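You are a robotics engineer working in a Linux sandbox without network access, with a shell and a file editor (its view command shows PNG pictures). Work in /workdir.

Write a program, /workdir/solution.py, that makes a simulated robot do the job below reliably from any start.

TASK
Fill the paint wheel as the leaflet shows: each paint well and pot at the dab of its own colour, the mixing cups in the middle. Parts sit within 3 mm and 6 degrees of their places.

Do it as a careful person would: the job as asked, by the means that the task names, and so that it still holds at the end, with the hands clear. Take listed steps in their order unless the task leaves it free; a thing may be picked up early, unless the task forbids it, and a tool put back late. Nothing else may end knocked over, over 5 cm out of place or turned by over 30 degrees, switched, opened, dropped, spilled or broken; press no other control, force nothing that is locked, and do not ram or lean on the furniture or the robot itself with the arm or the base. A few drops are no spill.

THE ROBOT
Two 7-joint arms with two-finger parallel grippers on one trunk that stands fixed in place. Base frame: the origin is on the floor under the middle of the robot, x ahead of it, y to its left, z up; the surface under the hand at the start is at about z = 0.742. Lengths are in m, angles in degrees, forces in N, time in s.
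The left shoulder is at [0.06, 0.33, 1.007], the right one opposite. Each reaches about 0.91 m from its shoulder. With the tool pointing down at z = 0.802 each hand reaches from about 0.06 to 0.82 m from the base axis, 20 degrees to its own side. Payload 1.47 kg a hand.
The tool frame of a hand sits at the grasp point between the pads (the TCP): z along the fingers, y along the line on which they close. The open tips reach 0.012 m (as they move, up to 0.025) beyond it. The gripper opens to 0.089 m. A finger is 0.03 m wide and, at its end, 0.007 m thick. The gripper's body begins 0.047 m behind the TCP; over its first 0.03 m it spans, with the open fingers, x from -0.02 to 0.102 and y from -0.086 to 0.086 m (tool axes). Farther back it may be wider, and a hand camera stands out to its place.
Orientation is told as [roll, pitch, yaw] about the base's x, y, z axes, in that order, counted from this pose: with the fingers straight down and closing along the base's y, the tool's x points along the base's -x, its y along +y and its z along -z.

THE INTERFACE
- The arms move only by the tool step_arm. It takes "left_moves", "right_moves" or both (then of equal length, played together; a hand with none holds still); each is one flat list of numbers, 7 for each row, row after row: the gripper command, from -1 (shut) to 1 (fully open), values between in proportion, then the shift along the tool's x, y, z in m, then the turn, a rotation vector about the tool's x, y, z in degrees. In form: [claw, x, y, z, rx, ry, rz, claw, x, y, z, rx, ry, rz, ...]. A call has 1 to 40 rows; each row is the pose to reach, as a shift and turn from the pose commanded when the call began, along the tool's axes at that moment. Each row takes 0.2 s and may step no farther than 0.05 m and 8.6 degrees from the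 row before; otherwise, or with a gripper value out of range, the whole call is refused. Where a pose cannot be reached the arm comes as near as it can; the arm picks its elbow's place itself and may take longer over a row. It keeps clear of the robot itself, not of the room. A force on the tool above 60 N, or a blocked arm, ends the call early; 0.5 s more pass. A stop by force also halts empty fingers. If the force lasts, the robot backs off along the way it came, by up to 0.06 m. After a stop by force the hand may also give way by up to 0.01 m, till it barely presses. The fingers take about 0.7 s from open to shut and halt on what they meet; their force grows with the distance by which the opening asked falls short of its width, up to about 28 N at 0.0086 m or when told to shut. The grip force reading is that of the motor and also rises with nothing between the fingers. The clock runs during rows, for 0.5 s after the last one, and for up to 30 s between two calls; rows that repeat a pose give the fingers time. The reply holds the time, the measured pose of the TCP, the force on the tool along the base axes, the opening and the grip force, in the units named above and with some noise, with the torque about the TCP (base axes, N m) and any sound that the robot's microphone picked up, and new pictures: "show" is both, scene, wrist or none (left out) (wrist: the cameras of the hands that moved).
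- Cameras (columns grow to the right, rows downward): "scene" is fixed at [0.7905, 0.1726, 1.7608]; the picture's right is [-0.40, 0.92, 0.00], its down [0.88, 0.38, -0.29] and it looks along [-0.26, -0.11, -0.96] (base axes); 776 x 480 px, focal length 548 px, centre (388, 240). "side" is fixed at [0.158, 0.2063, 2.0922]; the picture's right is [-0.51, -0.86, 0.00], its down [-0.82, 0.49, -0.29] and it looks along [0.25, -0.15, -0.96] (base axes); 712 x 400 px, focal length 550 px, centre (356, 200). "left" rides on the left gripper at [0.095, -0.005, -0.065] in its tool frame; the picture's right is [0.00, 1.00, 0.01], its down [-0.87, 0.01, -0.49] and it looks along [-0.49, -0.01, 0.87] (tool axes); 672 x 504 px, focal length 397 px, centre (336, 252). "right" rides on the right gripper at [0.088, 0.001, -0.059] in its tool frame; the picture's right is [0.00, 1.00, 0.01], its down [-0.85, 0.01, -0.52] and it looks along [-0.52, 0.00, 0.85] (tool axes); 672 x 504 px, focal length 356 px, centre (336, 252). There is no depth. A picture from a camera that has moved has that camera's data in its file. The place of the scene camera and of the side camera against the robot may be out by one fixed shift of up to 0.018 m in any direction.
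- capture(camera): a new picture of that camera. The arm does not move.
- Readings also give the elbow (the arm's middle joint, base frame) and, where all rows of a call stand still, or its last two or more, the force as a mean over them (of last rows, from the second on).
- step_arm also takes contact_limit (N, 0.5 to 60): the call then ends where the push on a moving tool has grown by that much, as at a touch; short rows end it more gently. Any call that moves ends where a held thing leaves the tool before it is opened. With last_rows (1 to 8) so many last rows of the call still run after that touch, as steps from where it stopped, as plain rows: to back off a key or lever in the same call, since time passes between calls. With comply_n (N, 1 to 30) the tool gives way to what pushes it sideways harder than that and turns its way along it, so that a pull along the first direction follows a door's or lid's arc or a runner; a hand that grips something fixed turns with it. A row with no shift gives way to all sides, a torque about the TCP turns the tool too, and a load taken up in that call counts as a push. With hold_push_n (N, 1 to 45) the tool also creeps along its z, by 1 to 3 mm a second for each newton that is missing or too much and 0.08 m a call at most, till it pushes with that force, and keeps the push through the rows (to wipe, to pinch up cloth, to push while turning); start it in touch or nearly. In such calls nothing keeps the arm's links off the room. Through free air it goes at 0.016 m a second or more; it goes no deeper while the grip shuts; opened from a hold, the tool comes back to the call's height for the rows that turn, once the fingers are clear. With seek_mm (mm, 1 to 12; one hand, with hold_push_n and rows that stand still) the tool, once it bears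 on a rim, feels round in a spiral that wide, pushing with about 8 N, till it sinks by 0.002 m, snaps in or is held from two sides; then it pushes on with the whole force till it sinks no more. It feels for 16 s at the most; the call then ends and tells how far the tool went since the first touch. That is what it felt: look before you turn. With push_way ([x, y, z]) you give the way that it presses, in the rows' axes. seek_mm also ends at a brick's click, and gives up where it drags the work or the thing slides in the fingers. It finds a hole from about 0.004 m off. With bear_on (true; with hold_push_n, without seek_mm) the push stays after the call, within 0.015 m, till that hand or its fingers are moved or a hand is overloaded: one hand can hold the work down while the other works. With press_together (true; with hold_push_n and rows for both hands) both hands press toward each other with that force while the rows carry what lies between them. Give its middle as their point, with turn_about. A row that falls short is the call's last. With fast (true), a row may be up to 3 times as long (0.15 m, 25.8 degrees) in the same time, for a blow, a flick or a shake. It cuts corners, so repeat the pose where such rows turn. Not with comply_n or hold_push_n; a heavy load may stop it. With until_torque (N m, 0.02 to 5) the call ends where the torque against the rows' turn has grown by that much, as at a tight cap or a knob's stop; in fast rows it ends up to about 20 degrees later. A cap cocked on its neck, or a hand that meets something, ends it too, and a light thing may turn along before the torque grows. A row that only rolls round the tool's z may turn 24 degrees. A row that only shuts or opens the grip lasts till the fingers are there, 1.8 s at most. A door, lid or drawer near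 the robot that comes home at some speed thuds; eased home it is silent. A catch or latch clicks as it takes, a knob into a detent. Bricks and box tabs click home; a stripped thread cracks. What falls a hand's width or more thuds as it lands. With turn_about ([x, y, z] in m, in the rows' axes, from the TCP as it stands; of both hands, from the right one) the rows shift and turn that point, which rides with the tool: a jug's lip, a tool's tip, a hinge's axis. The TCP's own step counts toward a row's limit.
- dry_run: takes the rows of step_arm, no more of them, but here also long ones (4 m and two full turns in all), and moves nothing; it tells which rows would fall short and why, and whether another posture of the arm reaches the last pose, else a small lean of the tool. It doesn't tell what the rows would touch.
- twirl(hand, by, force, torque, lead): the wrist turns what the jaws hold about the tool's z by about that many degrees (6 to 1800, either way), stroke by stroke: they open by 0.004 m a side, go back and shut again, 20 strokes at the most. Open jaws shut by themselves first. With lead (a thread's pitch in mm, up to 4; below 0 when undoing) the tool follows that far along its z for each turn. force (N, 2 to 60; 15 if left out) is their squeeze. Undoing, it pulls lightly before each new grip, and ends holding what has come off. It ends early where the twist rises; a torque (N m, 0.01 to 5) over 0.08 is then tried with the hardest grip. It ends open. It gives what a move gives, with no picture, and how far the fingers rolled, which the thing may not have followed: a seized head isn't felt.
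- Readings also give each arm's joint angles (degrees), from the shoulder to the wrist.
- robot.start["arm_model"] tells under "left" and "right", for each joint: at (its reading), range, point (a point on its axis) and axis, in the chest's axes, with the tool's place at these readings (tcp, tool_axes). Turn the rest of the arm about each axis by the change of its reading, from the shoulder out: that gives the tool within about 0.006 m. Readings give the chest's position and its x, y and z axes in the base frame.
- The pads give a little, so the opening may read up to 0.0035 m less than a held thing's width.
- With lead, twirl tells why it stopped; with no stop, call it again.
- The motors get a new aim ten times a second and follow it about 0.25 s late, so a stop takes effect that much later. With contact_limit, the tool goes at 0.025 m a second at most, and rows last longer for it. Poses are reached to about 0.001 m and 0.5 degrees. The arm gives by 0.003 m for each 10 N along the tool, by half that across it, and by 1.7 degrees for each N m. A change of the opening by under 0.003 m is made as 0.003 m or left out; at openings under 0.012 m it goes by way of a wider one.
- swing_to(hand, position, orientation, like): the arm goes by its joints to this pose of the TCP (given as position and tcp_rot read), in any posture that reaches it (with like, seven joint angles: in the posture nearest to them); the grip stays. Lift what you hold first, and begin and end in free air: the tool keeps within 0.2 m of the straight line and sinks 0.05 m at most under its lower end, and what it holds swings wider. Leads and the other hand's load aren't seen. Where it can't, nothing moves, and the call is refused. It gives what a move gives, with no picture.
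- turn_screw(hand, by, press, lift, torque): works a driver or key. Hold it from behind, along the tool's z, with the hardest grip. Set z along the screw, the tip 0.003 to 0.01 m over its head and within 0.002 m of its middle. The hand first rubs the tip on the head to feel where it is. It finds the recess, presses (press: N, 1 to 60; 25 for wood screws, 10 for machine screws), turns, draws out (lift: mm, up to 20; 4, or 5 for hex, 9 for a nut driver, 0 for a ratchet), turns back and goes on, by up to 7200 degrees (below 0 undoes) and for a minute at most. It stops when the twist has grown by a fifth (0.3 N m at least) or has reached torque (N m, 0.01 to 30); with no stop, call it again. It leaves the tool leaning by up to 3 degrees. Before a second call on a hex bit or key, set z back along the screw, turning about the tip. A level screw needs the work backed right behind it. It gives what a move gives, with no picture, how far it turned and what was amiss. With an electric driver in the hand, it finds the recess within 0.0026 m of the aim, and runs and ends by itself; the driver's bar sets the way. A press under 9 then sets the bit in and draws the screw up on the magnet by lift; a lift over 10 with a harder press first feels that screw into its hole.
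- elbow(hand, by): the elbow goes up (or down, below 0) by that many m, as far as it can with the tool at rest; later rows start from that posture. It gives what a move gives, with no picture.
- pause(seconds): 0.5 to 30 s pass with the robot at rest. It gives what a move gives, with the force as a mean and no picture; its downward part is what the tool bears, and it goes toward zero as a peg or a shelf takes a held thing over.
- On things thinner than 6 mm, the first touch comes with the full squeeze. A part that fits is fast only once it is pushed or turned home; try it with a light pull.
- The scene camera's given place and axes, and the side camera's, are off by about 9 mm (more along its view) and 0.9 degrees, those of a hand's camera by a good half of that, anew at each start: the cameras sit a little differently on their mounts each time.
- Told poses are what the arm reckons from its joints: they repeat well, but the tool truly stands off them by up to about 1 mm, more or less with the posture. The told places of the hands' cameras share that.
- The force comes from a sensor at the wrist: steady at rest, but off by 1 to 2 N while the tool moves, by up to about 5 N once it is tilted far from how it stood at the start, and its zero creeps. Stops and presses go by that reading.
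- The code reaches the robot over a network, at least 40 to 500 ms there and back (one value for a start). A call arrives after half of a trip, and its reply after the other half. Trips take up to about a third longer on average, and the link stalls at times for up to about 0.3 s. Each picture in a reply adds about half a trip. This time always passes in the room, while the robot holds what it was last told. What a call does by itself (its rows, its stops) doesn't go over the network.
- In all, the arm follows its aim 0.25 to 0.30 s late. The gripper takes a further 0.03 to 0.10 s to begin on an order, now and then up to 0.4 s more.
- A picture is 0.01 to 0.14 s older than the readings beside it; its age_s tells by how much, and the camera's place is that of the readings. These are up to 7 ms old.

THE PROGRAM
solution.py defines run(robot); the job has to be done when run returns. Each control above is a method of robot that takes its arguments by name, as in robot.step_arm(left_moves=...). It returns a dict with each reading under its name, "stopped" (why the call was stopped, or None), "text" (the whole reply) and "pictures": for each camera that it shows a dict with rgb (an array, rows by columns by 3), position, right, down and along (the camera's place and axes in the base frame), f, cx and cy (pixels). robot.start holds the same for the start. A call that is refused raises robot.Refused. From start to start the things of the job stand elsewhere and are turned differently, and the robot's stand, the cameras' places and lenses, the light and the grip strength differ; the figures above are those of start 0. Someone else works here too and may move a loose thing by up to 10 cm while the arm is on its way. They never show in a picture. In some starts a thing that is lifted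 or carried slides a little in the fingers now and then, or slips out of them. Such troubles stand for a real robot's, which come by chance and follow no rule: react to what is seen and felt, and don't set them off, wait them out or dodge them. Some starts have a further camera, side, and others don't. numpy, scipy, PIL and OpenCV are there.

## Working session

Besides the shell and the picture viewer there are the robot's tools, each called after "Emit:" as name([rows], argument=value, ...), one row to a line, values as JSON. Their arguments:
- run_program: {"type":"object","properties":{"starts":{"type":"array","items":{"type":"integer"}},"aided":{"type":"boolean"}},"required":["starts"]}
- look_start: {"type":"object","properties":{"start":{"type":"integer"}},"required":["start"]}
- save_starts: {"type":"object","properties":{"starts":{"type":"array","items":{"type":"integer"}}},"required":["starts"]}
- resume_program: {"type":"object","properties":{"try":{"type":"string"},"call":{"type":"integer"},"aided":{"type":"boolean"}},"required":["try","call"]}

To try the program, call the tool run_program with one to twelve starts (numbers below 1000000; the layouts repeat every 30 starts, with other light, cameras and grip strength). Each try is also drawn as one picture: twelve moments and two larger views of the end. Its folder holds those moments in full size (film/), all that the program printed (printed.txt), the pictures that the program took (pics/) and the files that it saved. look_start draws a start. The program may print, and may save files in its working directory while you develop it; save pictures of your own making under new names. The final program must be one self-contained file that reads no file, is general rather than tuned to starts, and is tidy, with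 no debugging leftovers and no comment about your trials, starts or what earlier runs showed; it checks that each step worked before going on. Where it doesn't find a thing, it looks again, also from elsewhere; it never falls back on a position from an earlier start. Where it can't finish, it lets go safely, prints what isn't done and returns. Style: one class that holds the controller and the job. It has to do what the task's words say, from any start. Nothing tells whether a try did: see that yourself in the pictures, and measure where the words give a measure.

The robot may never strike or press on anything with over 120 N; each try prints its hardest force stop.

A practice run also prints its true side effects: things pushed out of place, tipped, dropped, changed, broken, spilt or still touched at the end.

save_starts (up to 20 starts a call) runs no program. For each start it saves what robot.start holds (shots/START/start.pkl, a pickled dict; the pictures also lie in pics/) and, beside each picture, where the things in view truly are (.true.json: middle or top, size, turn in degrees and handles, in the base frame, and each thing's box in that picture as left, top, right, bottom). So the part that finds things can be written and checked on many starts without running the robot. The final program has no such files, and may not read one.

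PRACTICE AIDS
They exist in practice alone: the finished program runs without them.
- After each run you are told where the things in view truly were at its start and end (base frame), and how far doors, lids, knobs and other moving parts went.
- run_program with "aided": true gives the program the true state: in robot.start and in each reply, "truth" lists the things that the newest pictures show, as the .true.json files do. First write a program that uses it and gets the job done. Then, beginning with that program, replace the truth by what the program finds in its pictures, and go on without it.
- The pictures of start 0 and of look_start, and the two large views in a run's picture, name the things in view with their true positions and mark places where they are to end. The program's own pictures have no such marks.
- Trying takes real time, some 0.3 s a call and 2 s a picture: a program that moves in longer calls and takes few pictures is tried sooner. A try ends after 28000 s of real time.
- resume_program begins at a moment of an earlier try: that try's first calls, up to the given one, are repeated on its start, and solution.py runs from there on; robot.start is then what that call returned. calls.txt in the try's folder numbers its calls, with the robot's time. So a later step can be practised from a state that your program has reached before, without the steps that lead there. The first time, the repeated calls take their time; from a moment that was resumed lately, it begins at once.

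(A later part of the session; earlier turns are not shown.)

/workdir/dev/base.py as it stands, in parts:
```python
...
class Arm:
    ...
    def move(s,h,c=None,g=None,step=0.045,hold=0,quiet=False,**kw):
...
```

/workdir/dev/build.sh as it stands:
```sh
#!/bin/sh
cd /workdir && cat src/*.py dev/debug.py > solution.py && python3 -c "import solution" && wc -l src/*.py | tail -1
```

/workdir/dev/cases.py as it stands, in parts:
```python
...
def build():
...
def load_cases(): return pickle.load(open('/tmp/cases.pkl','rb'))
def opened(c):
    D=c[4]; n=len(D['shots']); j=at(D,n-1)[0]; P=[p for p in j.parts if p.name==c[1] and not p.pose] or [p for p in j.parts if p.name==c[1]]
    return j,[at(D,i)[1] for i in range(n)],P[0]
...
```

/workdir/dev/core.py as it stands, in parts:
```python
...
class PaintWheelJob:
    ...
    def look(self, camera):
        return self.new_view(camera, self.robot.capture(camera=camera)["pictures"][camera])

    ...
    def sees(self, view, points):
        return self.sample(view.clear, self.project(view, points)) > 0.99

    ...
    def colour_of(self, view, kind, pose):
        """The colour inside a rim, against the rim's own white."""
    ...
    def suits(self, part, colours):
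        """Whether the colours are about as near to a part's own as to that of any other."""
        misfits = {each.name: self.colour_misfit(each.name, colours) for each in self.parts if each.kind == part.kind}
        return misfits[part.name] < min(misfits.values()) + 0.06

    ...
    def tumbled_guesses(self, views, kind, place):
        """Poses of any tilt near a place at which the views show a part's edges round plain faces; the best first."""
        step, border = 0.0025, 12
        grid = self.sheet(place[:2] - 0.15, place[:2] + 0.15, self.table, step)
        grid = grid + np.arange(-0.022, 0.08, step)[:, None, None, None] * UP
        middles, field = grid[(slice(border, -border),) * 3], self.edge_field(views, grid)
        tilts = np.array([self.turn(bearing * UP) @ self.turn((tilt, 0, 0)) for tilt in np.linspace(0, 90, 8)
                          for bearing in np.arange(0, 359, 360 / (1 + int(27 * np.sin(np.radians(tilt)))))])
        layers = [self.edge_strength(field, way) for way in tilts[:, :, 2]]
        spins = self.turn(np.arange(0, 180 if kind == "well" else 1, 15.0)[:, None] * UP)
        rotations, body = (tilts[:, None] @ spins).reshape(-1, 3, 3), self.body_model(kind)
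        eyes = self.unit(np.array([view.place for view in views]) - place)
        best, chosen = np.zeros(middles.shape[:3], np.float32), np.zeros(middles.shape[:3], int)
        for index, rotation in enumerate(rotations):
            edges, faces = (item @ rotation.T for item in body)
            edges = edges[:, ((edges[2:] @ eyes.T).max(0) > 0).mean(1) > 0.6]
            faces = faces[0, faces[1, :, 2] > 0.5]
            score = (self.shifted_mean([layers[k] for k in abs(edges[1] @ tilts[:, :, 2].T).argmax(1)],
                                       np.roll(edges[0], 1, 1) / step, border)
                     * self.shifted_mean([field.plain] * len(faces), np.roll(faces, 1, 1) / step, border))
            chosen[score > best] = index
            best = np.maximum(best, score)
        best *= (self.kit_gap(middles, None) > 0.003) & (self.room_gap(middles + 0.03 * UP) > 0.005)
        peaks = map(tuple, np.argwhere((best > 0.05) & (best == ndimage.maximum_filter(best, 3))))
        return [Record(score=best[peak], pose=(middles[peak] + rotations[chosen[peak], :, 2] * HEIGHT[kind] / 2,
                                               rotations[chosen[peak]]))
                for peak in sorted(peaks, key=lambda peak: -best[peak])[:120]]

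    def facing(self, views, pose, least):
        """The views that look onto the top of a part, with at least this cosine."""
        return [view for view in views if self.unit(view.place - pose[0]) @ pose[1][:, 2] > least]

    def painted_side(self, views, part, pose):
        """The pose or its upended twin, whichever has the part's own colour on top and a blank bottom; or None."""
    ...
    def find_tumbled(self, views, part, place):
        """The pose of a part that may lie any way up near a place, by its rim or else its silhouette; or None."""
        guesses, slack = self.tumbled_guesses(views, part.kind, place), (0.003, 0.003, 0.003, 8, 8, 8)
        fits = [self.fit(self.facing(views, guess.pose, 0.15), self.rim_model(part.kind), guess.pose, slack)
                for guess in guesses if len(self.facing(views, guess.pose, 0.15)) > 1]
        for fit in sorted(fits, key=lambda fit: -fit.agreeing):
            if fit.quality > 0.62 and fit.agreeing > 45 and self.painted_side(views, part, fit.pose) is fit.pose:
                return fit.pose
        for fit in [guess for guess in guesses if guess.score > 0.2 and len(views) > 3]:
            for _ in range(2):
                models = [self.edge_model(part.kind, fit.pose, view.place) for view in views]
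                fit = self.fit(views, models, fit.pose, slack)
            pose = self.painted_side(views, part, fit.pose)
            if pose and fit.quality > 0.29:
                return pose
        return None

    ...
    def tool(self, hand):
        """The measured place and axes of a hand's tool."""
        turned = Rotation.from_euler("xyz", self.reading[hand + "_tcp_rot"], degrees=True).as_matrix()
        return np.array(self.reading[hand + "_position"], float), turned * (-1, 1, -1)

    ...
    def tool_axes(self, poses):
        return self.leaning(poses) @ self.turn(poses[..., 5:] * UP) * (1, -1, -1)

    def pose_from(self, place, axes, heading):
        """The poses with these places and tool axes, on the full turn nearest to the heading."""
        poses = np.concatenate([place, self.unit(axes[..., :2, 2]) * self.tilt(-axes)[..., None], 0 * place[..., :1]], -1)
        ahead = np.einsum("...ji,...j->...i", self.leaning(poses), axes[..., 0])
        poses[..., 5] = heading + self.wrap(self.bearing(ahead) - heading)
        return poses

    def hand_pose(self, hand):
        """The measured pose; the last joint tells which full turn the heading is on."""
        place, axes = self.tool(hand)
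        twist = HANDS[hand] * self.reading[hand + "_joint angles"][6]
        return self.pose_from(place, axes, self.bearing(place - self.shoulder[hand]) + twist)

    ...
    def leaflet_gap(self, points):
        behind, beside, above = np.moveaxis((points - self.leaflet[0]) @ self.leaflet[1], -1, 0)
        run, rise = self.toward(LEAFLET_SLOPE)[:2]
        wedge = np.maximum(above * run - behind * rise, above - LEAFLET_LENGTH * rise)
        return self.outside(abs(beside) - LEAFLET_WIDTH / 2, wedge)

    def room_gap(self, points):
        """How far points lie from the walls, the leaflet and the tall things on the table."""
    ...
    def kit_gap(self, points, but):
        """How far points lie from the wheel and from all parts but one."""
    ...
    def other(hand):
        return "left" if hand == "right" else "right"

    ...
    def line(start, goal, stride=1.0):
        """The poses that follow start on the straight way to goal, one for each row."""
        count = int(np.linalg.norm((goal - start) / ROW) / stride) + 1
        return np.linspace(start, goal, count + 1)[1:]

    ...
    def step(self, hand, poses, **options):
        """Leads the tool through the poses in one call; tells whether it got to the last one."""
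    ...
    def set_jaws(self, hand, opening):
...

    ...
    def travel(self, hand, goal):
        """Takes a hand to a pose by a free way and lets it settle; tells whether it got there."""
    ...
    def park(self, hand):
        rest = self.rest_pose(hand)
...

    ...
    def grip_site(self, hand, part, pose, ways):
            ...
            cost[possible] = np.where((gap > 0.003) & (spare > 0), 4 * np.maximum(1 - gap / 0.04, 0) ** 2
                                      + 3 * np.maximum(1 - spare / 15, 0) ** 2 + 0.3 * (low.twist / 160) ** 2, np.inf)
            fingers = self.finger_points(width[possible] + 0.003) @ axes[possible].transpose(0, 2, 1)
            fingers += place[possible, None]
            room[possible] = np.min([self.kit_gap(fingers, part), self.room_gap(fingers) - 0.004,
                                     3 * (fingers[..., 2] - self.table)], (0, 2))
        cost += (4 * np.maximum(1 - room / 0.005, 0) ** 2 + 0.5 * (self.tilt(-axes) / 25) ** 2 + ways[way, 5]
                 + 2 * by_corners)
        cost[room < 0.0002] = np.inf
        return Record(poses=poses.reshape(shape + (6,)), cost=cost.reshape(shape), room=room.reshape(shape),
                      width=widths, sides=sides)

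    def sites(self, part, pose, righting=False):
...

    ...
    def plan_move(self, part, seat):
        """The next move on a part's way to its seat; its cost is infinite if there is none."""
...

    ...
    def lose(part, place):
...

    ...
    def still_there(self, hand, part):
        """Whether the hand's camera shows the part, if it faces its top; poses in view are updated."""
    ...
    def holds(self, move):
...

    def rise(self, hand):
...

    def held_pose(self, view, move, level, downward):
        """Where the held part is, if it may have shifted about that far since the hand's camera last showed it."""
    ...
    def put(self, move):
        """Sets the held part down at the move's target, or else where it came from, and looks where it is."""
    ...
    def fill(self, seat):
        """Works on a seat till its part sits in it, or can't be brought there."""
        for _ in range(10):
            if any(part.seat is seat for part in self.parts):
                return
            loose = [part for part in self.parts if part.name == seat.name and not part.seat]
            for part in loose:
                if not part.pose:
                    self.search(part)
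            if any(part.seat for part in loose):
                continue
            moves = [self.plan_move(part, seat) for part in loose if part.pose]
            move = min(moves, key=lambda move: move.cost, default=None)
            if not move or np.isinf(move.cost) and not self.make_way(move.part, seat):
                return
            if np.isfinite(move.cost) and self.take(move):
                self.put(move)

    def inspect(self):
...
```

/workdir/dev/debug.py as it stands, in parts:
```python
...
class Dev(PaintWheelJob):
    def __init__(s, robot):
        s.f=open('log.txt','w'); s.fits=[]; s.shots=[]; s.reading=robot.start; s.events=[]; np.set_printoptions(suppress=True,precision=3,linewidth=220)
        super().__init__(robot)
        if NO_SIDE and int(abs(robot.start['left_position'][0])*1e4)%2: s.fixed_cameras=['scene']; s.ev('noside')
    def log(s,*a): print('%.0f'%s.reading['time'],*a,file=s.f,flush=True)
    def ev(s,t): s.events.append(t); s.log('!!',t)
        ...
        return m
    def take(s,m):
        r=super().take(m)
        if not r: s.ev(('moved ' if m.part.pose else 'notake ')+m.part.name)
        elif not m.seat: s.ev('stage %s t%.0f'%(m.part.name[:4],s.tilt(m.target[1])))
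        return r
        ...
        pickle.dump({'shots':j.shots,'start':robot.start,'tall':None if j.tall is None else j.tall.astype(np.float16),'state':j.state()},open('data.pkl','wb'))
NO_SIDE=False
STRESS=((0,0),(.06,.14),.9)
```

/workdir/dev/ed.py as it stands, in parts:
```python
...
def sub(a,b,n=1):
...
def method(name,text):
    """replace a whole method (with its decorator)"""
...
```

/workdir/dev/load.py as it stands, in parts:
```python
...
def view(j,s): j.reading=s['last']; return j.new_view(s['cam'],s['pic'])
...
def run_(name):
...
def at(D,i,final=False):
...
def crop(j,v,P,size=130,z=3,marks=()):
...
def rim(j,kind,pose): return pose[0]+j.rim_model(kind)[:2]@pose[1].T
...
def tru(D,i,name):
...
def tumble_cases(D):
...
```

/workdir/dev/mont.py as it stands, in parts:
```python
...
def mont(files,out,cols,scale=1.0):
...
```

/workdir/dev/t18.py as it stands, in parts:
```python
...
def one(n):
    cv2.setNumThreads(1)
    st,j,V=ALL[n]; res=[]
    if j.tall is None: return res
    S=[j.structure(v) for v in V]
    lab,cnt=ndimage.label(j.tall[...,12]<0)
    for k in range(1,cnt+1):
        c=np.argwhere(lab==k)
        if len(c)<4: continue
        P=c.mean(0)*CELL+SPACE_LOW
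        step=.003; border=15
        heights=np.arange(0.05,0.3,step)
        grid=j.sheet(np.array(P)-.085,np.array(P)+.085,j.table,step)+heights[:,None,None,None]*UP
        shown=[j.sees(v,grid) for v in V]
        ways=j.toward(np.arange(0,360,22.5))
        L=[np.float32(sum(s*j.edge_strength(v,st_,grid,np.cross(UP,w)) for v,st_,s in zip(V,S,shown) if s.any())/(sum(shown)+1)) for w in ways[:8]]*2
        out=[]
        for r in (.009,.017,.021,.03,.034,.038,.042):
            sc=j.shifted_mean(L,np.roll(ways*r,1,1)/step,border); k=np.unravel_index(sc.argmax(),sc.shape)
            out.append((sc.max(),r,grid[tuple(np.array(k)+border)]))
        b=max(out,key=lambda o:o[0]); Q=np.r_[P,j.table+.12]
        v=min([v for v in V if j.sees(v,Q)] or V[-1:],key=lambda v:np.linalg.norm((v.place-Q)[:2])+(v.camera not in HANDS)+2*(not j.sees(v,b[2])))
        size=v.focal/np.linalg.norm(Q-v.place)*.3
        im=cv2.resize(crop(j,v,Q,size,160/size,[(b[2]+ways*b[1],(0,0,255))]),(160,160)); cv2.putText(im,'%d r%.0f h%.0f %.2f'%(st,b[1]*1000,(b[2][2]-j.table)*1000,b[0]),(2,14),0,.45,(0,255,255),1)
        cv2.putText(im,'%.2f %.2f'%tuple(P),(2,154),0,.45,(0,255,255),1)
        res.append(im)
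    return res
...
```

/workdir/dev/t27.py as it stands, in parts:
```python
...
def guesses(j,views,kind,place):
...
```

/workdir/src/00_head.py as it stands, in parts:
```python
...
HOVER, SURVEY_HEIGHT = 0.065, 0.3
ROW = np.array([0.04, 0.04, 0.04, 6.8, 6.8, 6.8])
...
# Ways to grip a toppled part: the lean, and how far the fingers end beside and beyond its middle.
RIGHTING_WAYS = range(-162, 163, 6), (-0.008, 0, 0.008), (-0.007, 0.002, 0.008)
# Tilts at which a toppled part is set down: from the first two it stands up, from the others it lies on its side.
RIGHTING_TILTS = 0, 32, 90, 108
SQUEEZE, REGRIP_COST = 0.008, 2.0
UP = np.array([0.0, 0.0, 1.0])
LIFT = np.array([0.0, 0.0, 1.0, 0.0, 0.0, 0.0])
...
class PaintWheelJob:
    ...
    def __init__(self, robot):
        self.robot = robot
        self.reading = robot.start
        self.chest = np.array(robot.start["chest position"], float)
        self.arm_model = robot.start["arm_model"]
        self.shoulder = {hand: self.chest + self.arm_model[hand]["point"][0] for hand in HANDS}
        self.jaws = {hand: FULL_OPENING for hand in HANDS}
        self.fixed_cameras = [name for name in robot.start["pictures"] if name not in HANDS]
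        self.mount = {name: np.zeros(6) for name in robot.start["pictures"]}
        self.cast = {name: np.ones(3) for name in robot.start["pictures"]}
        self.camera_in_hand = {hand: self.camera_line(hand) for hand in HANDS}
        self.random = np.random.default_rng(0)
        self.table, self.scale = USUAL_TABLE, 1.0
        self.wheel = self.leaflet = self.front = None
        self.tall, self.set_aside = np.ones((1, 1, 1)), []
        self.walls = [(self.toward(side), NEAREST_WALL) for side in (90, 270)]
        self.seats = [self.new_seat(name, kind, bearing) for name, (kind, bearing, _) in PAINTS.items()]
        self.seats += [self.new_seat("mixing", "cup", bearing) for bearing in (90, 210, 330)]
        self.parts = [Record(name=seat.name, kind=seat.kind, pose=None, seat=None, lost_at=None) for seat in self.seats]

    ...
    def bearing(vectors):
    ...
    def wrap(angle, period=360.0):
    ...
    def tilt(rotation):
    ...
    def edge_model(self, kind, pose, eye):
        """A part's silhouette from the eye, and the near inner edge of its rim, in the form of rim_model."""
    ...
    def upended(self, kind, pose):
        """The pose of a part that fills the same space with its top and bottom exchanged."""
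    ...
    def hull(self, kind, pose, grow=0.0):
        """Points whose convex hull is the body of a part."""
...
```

```bash
cd /workdir/runs; grep -n -A3 -B8 "noroute" 020_start29/log.txt | cut -c1-260 | head -40; echo; grep -n -B7 -A1 "notake sky" 020_start23/log.txt | cut -c1-240; grep -n -B3 "noplan" 020_start16/log.txt 020_start29/log.txt | grep tumbled
```

```text
768-2157   held q0.47 best 0.47 [0.1 0.  0.1] [0. 0. 0.]
769-2159 !! stage mint t32
770-2162   look 259 right
771-2162   held q0.35 best 0.40 [ 0. -0.  0.] [0. 0. 0.]
772-2166   step right ['contact_limit'] err [ 0.3 -0.1  0.6] F [-0.1, -1.0, -1.1] 0.0348 
773-2168   jaws 0.0433 0.0432 0.1 [-0.2, -1.0, -1.0]
774-2170   look 260 right
775-2170 plan mint green left cost 2.0 seat [  0.369  -0.308   0.773  24.259 -13.989 -29.971] [  0.802   0.013   0.785  25.527 -11.505 -24.26 ] w 0.0343 room 0.0290 0.0079 0.1s
776:2174 !! noroute
777-2174 left [  0.42    0.3     1.055  -0.173  -0.141 -24.2  ] [  0.369  -0.308   0.838  24.259 -13.989 -29.971] {'gap': array([0.204, 0.019]), 'spare': array([69.199, 23.567]), 'twist': array([-19.633,  61.65 ])}
778-2174 !! moved mint green
779-2174 plan mint green left cost 2.0 seat [  0.369  -0.308   0.773  24.259 -13.989 -29.971] [  0.802   0.013   0.785  25.527 -11.505 -24.26 ] w 0.0343 room 0.0290 0.0079 0.1s
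780:2174 !! noroute
781-2174 left [  0.42    0.3     1.055  -0.173  -0.141 -24.2  ] [  0.369  -0.308   0.838  24.259 -13.989 -29.971] {'gap': array([0.204, 0.019]), 'spare': array([69.199, 23.567]), 'twist': array([-19.633,  61.65 ])}
782-2174 !! moved mint green
783-2174 plan mint green left cost 2.0 seat [  0.369  -0.308   0.773  24.259 -13.989 -29.971] [  0.802   0.013   0.785  25.527 -11.505 -24.26 ] w 0.0343 room 0.0290 0.0079 0.1s

655-1713   wheel q0.75 n79 [0.5 0.8 0.1] [-0.02  0.03 -0.07]
656-1713 tumbled sky blue [0.85  0.    0.777] [ 0.897 -0.089  0.776] 2.2s
657-1713 !! found z24 t83
658-1713 plan sky blue right cost 9.9 STAGE [ 0.865 -0.087  0.786 42.607 -3.806 -4.528] [ 0.429 -0.288  0.783 13.545 33.355 67.898] w 0.0350 room 0.0008 0.0077 10.6s
659-1733   look 224 right
660-1737   step right ['contact_limit'] err [ 0.1 -0.2  1.3] F [0.1, -1.3, 1.5] 0.0413 stopped in row 7 (right hand): the force on the tool changed
661-1738   jaws 0.0453 0.0451 0.0 [1.9, -0.3, 0.5]
662:1740 !! notake sky blue
663-1740 search sky blue
--
703-1840   wheel q0.69 n73 [0.9 0.8 0.1] [-0.01  0.02 -0.2 ]
704-1840 tumbled sky blue [0.85  0.    0.777] [ 0.897 -0.089  0.776] 2.2s
705-1840 !! found z24 t83
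706-1840 plan sky blue right cost 9.5 STAGE [ 0.865 -0.086  0.786 42.416 -3.756 -4.539] [ 0.578 -0.23   0.783  2.176 35.934 86.535] w 0.0350 room 0.0011 0.0077 10.7s
707-1859   look 243 right
708-1863   step right ['contact_limit'] err [0.  0.1 0.5] F [1.8, -0.4, 0.5] 0.0408 stopped in row 7 (right hand): the force on the tool changed
709-1864   jaws 0.0448 0.0448 0.0 [2.1, -0.4, 0.4]
710:1866 !! notake sky blue
711-1866 search sky blue
020_start16/log.txt-836-2254 tumbled sky blue [ 0.857 -0.226  0.769] [ 0.892 -0.186  0.774] 2.2s
020_start16/log.txt-1101-2861 tumbled mint green [0.41  0.    0.769] None 2.3s
020_start29/log.txt-869-2389 tumbled mixing [ 0.761 -0.174  0.76 ] [ 0.832 -0.163  0.744] 2.5s
```

```bash
cd /workdir/dev; cat > t43.py <<'EOF'
from load import *
ims=[]
for run,name,k in eval(sys.argv[1]):
    D=run_(run); c=[c for c in tumble_cases(D) if c[0]==name][k]
    j=at(D,c[2][-1])[0]; V=[at(D,i)[1] for i in c[2]]; part=[p for p in j.parts if p.name==name and not p.pose][0]
    p=part.pose=j.find_tumbled(V,part,c[1]); P=p[0] if p else c[1]
    if p:
        print(run,p[0],p[1].T.round(2).tolist(),'leaflet gap',j.leaflet_gap(p[0]),'room',j.room_gap(p[0][None]))
        S=j.sites(part,p,True); print({h:(s.cost.min(),s.room[s.room!=0].max(initial=-1),(s.room!=0).sum()) for h,s in S.items()})
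        pickle.dump((j,part),open('/tmp/c_%s.pkl'%run,'wb'))
    for v in ([v for v in V if j.sees(v,P)]*3)[:3]: ims.append(crop(j,v,P,240,1.5,[(rim(j,part.kind,p),(0,255,0))] if p else []))
mont(ims,'/workdir/view/a.png',3)
EOF
python3 t43.py "[(16,'sky blue',1),(29,'mixing',1)]"
```

```text
16 [ 0.892 -0.186  0.774] [[0.36, 0.93, -0.01], [-0.26, 0.11, 0.96], [0.89, -0.34, 0.28]] leaflet gap -0.006678866771175646 room [-0.007]
{'left': (np.float64(inf), np.float64(-1.0), np.int64(0)), 'right': (np.float64(inf), np.float64(-0.007554115111678975), np.int64(145))}
29 [ 0.833 -0.163  0.744] [[-0.2, -0.98, -0.08], [-0.88, 0.21, -0.42], [0.43, -0.01, -0.9]] leaflet gap 0.017405376263931554 room [0.017]
{'left': (np.float64(inf), np.float64(-1.0), np.int64(0)), 'right': (np.float64(4.238018569533471), np.float64(0.011069138423931923), np.int64(426))}
```

View /workdir/view/a.png

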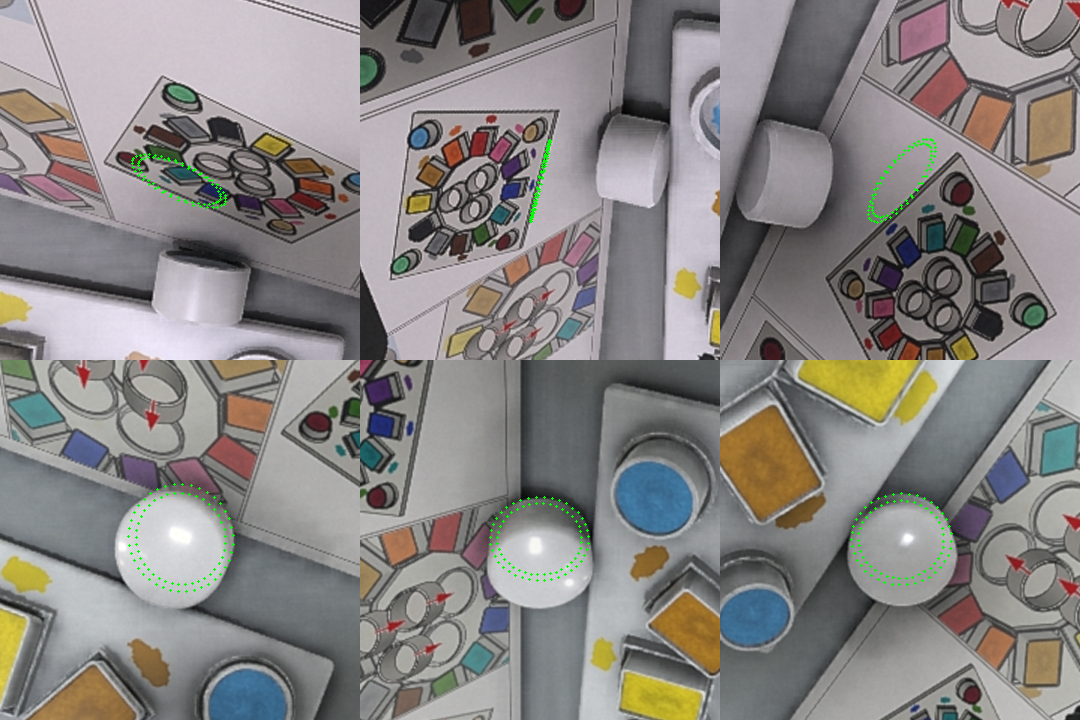

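View /workdir/runs/020_start16/film.png

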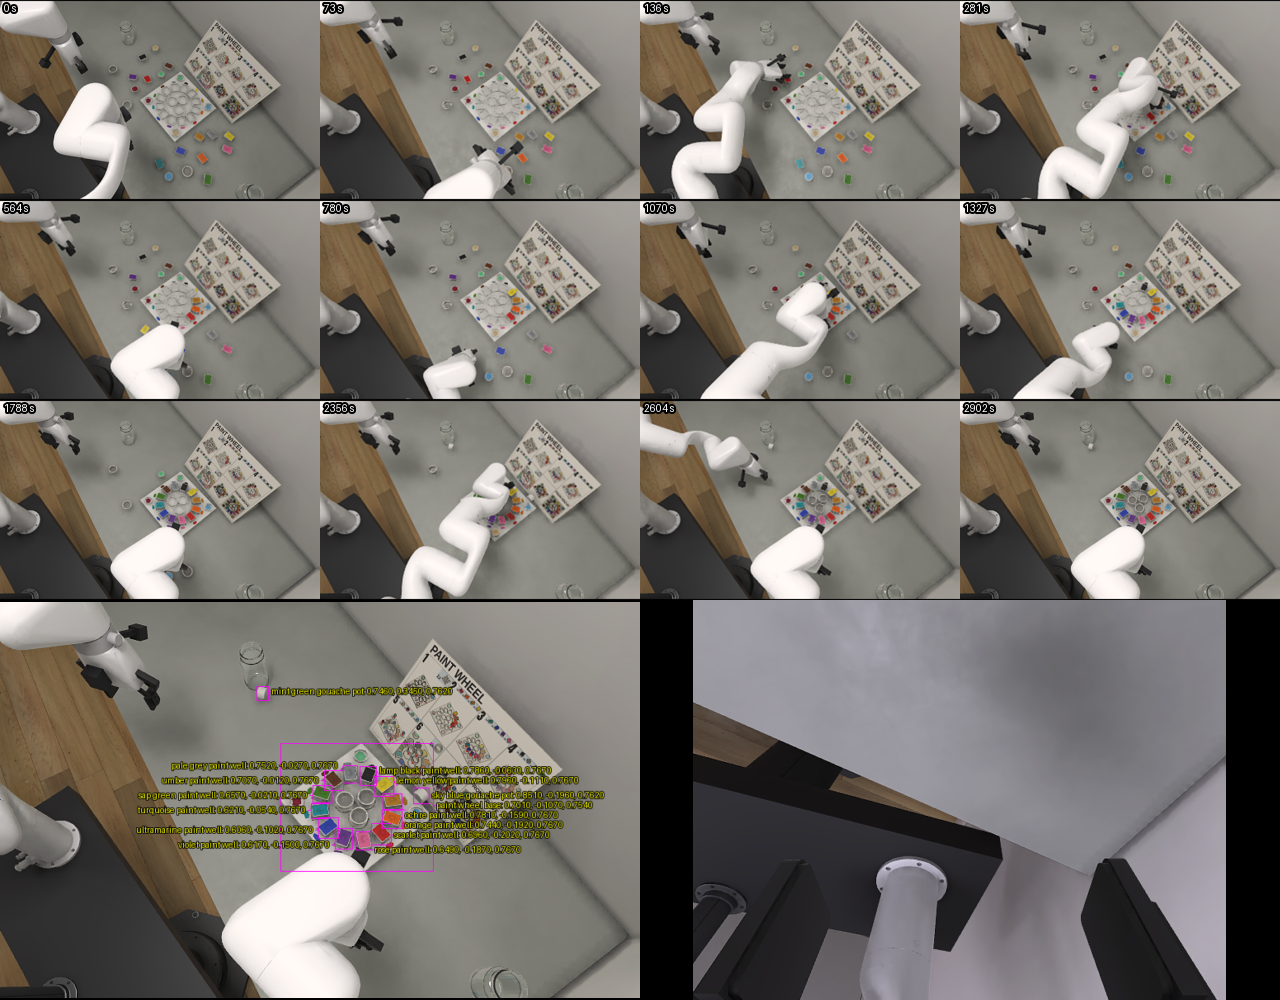

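```bash
cd /workdir/dev; cat > e4.py <<'EOF'
from ed import *
sub('range(-162, 163, 6)','range(-180, 180, 6)')
sub('''# Tilts at which a toppled part is set down: from the first two it stands up, from the others it lies on its side.
RIGHTING_TILTS = 0, 32, 90, 108''','''# Tilts at which a toppled part may be set down, the best first: it then settles on the nearest face.
RIGHTING_TILTS = 0, 32, 90, 108, 180''')
sub('''        best *= (self.kit_gap(middles, None) > 0.003) & (self.room_gap(middles + 0.03 * UP) > 0.005)
''','''        best *= np.min([self.kit_gap(middles, None) + 0.003, self.room_gap(middles + 0.03 * UP),
                        self.leaflet_gap(middles)], 0) > 0.006
''')
sub('''        self.parts = [Record(name=seat.name, kind=seat.kind, pose=None, seat=None, lost_at=None) for seat in self.seats]''',
'''        self.parts = [Record(name=seat.name, kind=seat.kind, pose=None, seat=None, lost_at=None, failed_moves=[])
                      for seat in self.seats]''')
sub('''        cost[room < 0.0002] = np.inf
''','''        for move in part.failed_moves:
            cost += (move.hand == hand) * 8 / (4 + np.linalg.norm((poses - move.take) / ROW, axis=1))
        cost[room < 0.0002] = np.inf
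''')
sub('''            if np.isfinite(move.cost) and self.take(move):
                self.put(move)
''','''            if np.isfinite(move.cost) and self.approach(move) and self.take(move):
                self.put(move)
''')
method('take','''    def approach(self, move):
        """Brings the hand over the move's part and looks; tells whether the planned grip still suits."""
        hand, part, before = move.hand, move.part, move.part.pose
        self.jaws[hand] = move.width + 0.004 + np.clip(move.take_room, 0.002, 0.012)
        if not self.park(self.other(hand)) or not self.travel(hand, move.take + HOVER * LIFT):
            part.failed_moves.append(move)
            return False
        if not self.still_there(hand, part):
            self.lose(part, before[0])
            return False
        turn = self.wrap(self.bearing(part.pose[1] @ before[1][0]), 180) * (part.kind == "well")
        swivel = self.turn(turn * UP)
        move.take = self.pose_from(part.pose[0] + swivel @ (move.take[:3] - before[0]),
                                   swivel @ self.tool_axes(move.take), move.take[5])
        return np.linalg.norm(part.pose[0] - before[0]) < 0.005 and abs(turn) < 5

    def take(self, move):
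        """Picks the move's part up; tells whether the hand holds it."""
        hand, part = move.hand, move.part
        unhindered = (self.step(hand, self.line(self.hand_pose(hand), move.take + 0.025 * LIFT, 0.6))
                      and self.step(hand, self.line(self.hand_pose(hand), move.take, 0.1), contact_limit=5))
        if unhindered or np.linalg.norm(self.tool(hand)[0] - move.take[:3]) < 0.002:
            self.set_jaws(hand, move.width - SQUEEZE)
        place, axes = self.tool(hand)
        move.origin, move.hold = part.pose, ((part.pose[0] - place) @ axes * (1, 0, 1), axes.T @ part.pose[1])
        move.seen = move.hold[0]
        self.lose(part, place)
        if self.holds(move):
            self.held_pose(self.look(hand), move, 0.001, 0.0002)
        else:
            part.failed_moves.append(move)
            self.set_jaws(hand, max(move.width, self.reading[hand + "_opening"]) + 0.004)
        self.rise(hand)
        return self.holds(move)
''')
sub('''    def take(s,m):
        r=super().take(m)
        if not r: s.ev(('moved ' if m.part.pose else 'notake ')+m.part.name)
''','''    def approach(s,m):
        r=super().approach(m)
        if not r: s.ev(('moved ' if m.part.pose else 'gone ')+m.part.name)
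        return r
    def take(s,m):
        r=super().take(m)
        if not r: s.ev('notake '+m.part.name)
''')
EOF
python3 e4.py; ./build.sh; sed -i 's/^    if D\[.tall.\] is not None and j.front/    for p in j.parts: vars(p).setdefault("failed_moves",[])\n&/' load.py; cat > t44.py <<'EOF'
from load import *
for run,name,k in eval(sys.argv[1]):
    D=run_(run); c=[c for c in tumble_cases(D) if c[0]==name][k]
    j=at(D,c[2][-1])[0]; V=[at(D,i)[1] for i in c[2]]; part=[p for p in j.parts if p.name==name and not p.pose][0]
    T=[t for t in [tru(D,i,name) for i in c[2]] if t]; print(len(V),c[1],T and T[-1]['centre'])
    for g in j.tumbled_guesses(V,part.kind,c[1])[:5]:
        fit=g
        for _ in range(2): fit=j.fit(V,[j.edge_model(part.kind,fit.pose,v.place) for v in V],fit.pose,(0.003, 0.003, 0.003, 8, 8, 8))
        out=[]
        for face in fit.pose,j.upended(part.kind,fit.pose):
            col=[j.colour_of(v,part.kind,face) for v in j.facing(V,face,.3)]; out.append([x for x in col if x is not None])
        print('%.2f %.2f'%(g.score,fit.quality),j.hull(part.kind,fit.pose).mean(0),int(j.tilt(fit.pose[1])),[(len(o),np.median(o,0)) if o else None for o in out])
    part.pose=j.find_tumbled(V,part,c[1])
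    if part.pose:
        m=j.plan_move(part,[x for x in j.seats if x.name==name][0]); print('->',part.pose[0],j.tilt(part.pose[1]),m.cost,j.tilt(m.target[1]))
EOF
python3 t44.py "[(16,'sky blue',1),(29,'mixing',1)]"
```

```text
 1640 total
8 [ 0.857 -0.226  0.769] [0.851, -0.196, 0.762]
0.22 0.48 [ 0.851 -0.196  0.762] 88 [None, (3, array([1.012, 1.006, 0.985]))]
0.21 0.22 [ 0.83  -0.107  0.765] 81 [(1, array([1.37 , 1.363, 1.354])), (2, array([1.391, 1.298, 0.703]))]
0.21 0.22 [ 0.83  -0.111  0.766] 81 [(1, array([1.363, 1.358, 1.35 ])), (2, array([1.632, 1.528, 0.756]))]
0.20 0.19 [ 0.86  -0.107  0.751] 54 [(3, array([1.012, 1.031, 1.017])), None]
0.20 0.19 [ 0.857 -0.113  0.752] 46 [(4, array([1.038, 1.054, 1.042])), None]
-> [ 0.862 -0.197  0.762] 88.39832450329752 5.478593115304141 89.99999999999999
8 [ 0.761 -0.174  0.76 ] []
0.34 0.34 [ 0.827 -0.163  0.755] 25 [(8, array([1.062, 1.047, 1.046])), None]
0.17 0.19 [ 0.848 -0.213  0.759] 91 [None, (5, array([1.32 , 1.296, 1.27 ]))]
0.17 0.16 [ 0.67  -0.212  0.769] 66 [(4, array([1.165, 1.08 , 1.076])), None]
0.16 0.21 [ 0.657 -0.232  0.754] 68 [(4, array([1.138, 1.169, 1.164])), None]
0.16 0.19 [ 0.844 -0.23   0.755] 84 [None, (5, array([1.429, 1.399, 1.356]))]
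-> [ 0.833 -0.163  0.744] 154.56412764352754 1.8367881909986197 180.0
```

```bash
cd /workdir/dev; python3 - <<'EOF'
from cases import *
build(); print(len(load_cases()))
EOF
cat > t45.py <<'EOF'
from cases import *
from multiprocessing import Pool
C=load_cases()
def one(k):
    cv2.setNumThreads(1); c=C[k]
    if len(c[4]['shots'])<4: return ''
    j,V,part=opened(c); t=c[3]; part.pose=None; part.seat=None; R=[]
    for n,g in enumerate(j.tumbled_guesses(V,part.kind,c[2])[:15]):
        fit=g
        for _ in range(2): fit=j.fit(V,[j.edge_model(part.kind,fit.pose,v.place) for v in V],fit.pose,(0.003, 0.003, 0.003, 8, 8, 8))
        p=j.painted_side(V,part,fit.pose)
        if p: R.append((g.score+fit.quality,g.score,fit.quality,j.hull(part.kind,p).mean(0),n,fit.agreeing))
    if not R: return '%d -| '%k
    R.sort(key=lambda r:-r[0]); b=R[0]; o=[r for r in R if np.linalg.norm(r[3]-b[3])>.02]
    d=np.linalg.norm(b[3]-t['centre'])*1000 if t else -1
    return '%d %s d%.0f %.0f+%.0f a%d #%d (%.0f)| '%(k,c[1][:3],d,b[1]*100,b[2]*100,b[5],b[4],o[0][0]*100 if o else 0)
with Pool() as p: print(''.join(p.map(one,range(len(C)),1)))
EOF
export OMP_NUM_THREADS=1; time python3 t45.py
```

```text
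176
1 pal d1 28+41 a185 #0 (41)| 2 pal d1 27+41 a193 #0 (42)| 13 och d390 15+25 a69 #1 (37)| 24 sap d1 39+43 a150 #0 (26)| 32 pal d2 39+56 a206 #0 (49)| 33 pal d140 12+19 a46 #8 (29)| 34 pal d266 16+9 a16 #6 (24)| 35 pal d456 9+19 a35 #3 (29)| 36 pal d367 14+35 a54 #2 (27)| 37 pal d494 8+19 a32 #12 (23)| 38 pal d695 14+30 a59 #1 (43)| 39 vio d2 38+44 a154 #0 (40)| 40 mix d-1 30+42 a145 #0 (39)| 43 sca d3 35+46 a240 #0 (37)| 47 tur d2 30+45 a227 #1 (68)| 51 lam d1 36+44 a166 #0 (30)| 53 umb d-1 23+42 a209 #0 (50)| 61 umb d-1 43+39 a209 #0 (69)| 62 sca d2 32+46 a179 #0 (37)| 68 vio d1 32+40 a221 #0 (39)| 72 umb d1 21+30 a147 #0 (29)| 77 min d1 35+33 a170 #0 (37)| 78 sky d581 19+37 a84 #1 (41)| 84 lem d1 30+46 a234 #0 (38)| 88 vio d1 31+34 a179 #0 (66)| 90 lam d1 27+53 a195 #0 (71)| 95 cri d0 26+34 a157 #1 (57)| 97 sky d586 18+18 a86 #0 (35)| 98 mix d-1 23+43 a173 #0 (45)| 99 mix d-1 12+30 a59 #7 (28)| 100 lam d1 38+43 a166 #0 (39)| 104 lem d2 27+43 a216 #0 (37)| 105 lem d1 34+45 a191 #0 (33)| 106 tur d2 22+44 a203 #0 (33)| 107 tur d2 27+47 a201 #0 (28)| 112 pal d2 35+34 a189 #0 (45)| 113 pal d0 33+49 a187 #0 (38)| 115 sap d1 33+55 a205 #0 (37)| 117 san d-1 24+36 a150 #0 (45)| 118 cri d1145 14+23 a92 #2 (35)| 119 cri d-1 12+22 a84 #13 (33)| 120 cri d-1 17+22 a37 #7 (37)| 121 cri d-1 11+21 a83 #0 (29)| 122 min d302 14+18 a69 #2 (28)| 123 min d481 14+22 a80 #4 (32)| 124 min d13 12+23 a51 #1 (30)| 125 min d628 21+18 a41 #3 (35)| 126 sky d0 22+48 a174 #0 (41)| 134 ult d2 29+47 a180 #0 (32)| 139 umb d2 32+34 a144 #0 (32)| 143 min d2 21+40 a144 #0 (36)| 144 min d2 27+44 a170 #0 (31)| 145 sky d127 21+22 a59 #2 (42)| 147 sky d97 20+24 a85 #5 (43)| 148 sky d130 25+31 a96 #1 (42)| 149 sky d136 30+29 a94 #0 (42)| 150 sky d2 23+46 a190 #0 (40)| 156 lem d1 26+39 a198 #0 (30)| 157 lem d1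 30+45 a174 #0 (34)| 158 lem d1 37+48 a201 #0 (36)| 161 vio d1 30+46 a190 #0 (47)| 162 vio d2 38+33 a175 #0 (31)| 163 vio d1 34+44 a176 #0 (21)| 169 san d-1 28+41 a167 #0 (36)| 171 cri d2 38+38 a195 #0 (41)| 172 cri d2 28+47 a183 #0 (32)| 173 min d1 26+42 a162 #0 (51)| 175 mix d-1 34+34 a181 #0 (41)| 
real	2m13.642s
user	4m13.292s
sys	0m8.214s
```

```bash
cd /workdir/dev; cat > e5.py <<'EOF'
from ed import *
sub('''        for fit in [guess for guess in guesses if guess.score > 0.2 and len(views) > 3]:
            for _ in range(2):
                models = [self.edge_model(part.kind, fit.pose, view.place) for view in views]
                fit = self.fit(views, models, fit.pose, slack)
            pose = self.painted_side(views, part, fit.pose)
            if pose and fit.quality > 0.29:
                return pose
''','''        for guess in guesses[:15]:
            fit = guess
            for _ in range(2):
                models = [self.edge_model(part.kind, fit.pose, view.place) for view in views]
                fit = self.fit(views, models, fit.pose, slack)
            pose = self.painted_side(views, part, fit.pose)
            if pose and fit.agreeing > 115 and guess.score + fit.quality > 0.48:
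                return pose
''')
sub('NO_SIDE=False\nSTRESS=((0,0),(.06,.14),.9)','NO_SIDE=True\nSTRESS=None')
sub("if NO_SIDE and int(abs(robot.start['left_position'][0])*1e4)%2:","if NO_SIDE and 'side' in s.fixed_cameras:")
EOF
python3 e5.py; ./build.sh
```

```text
 1641 total
```

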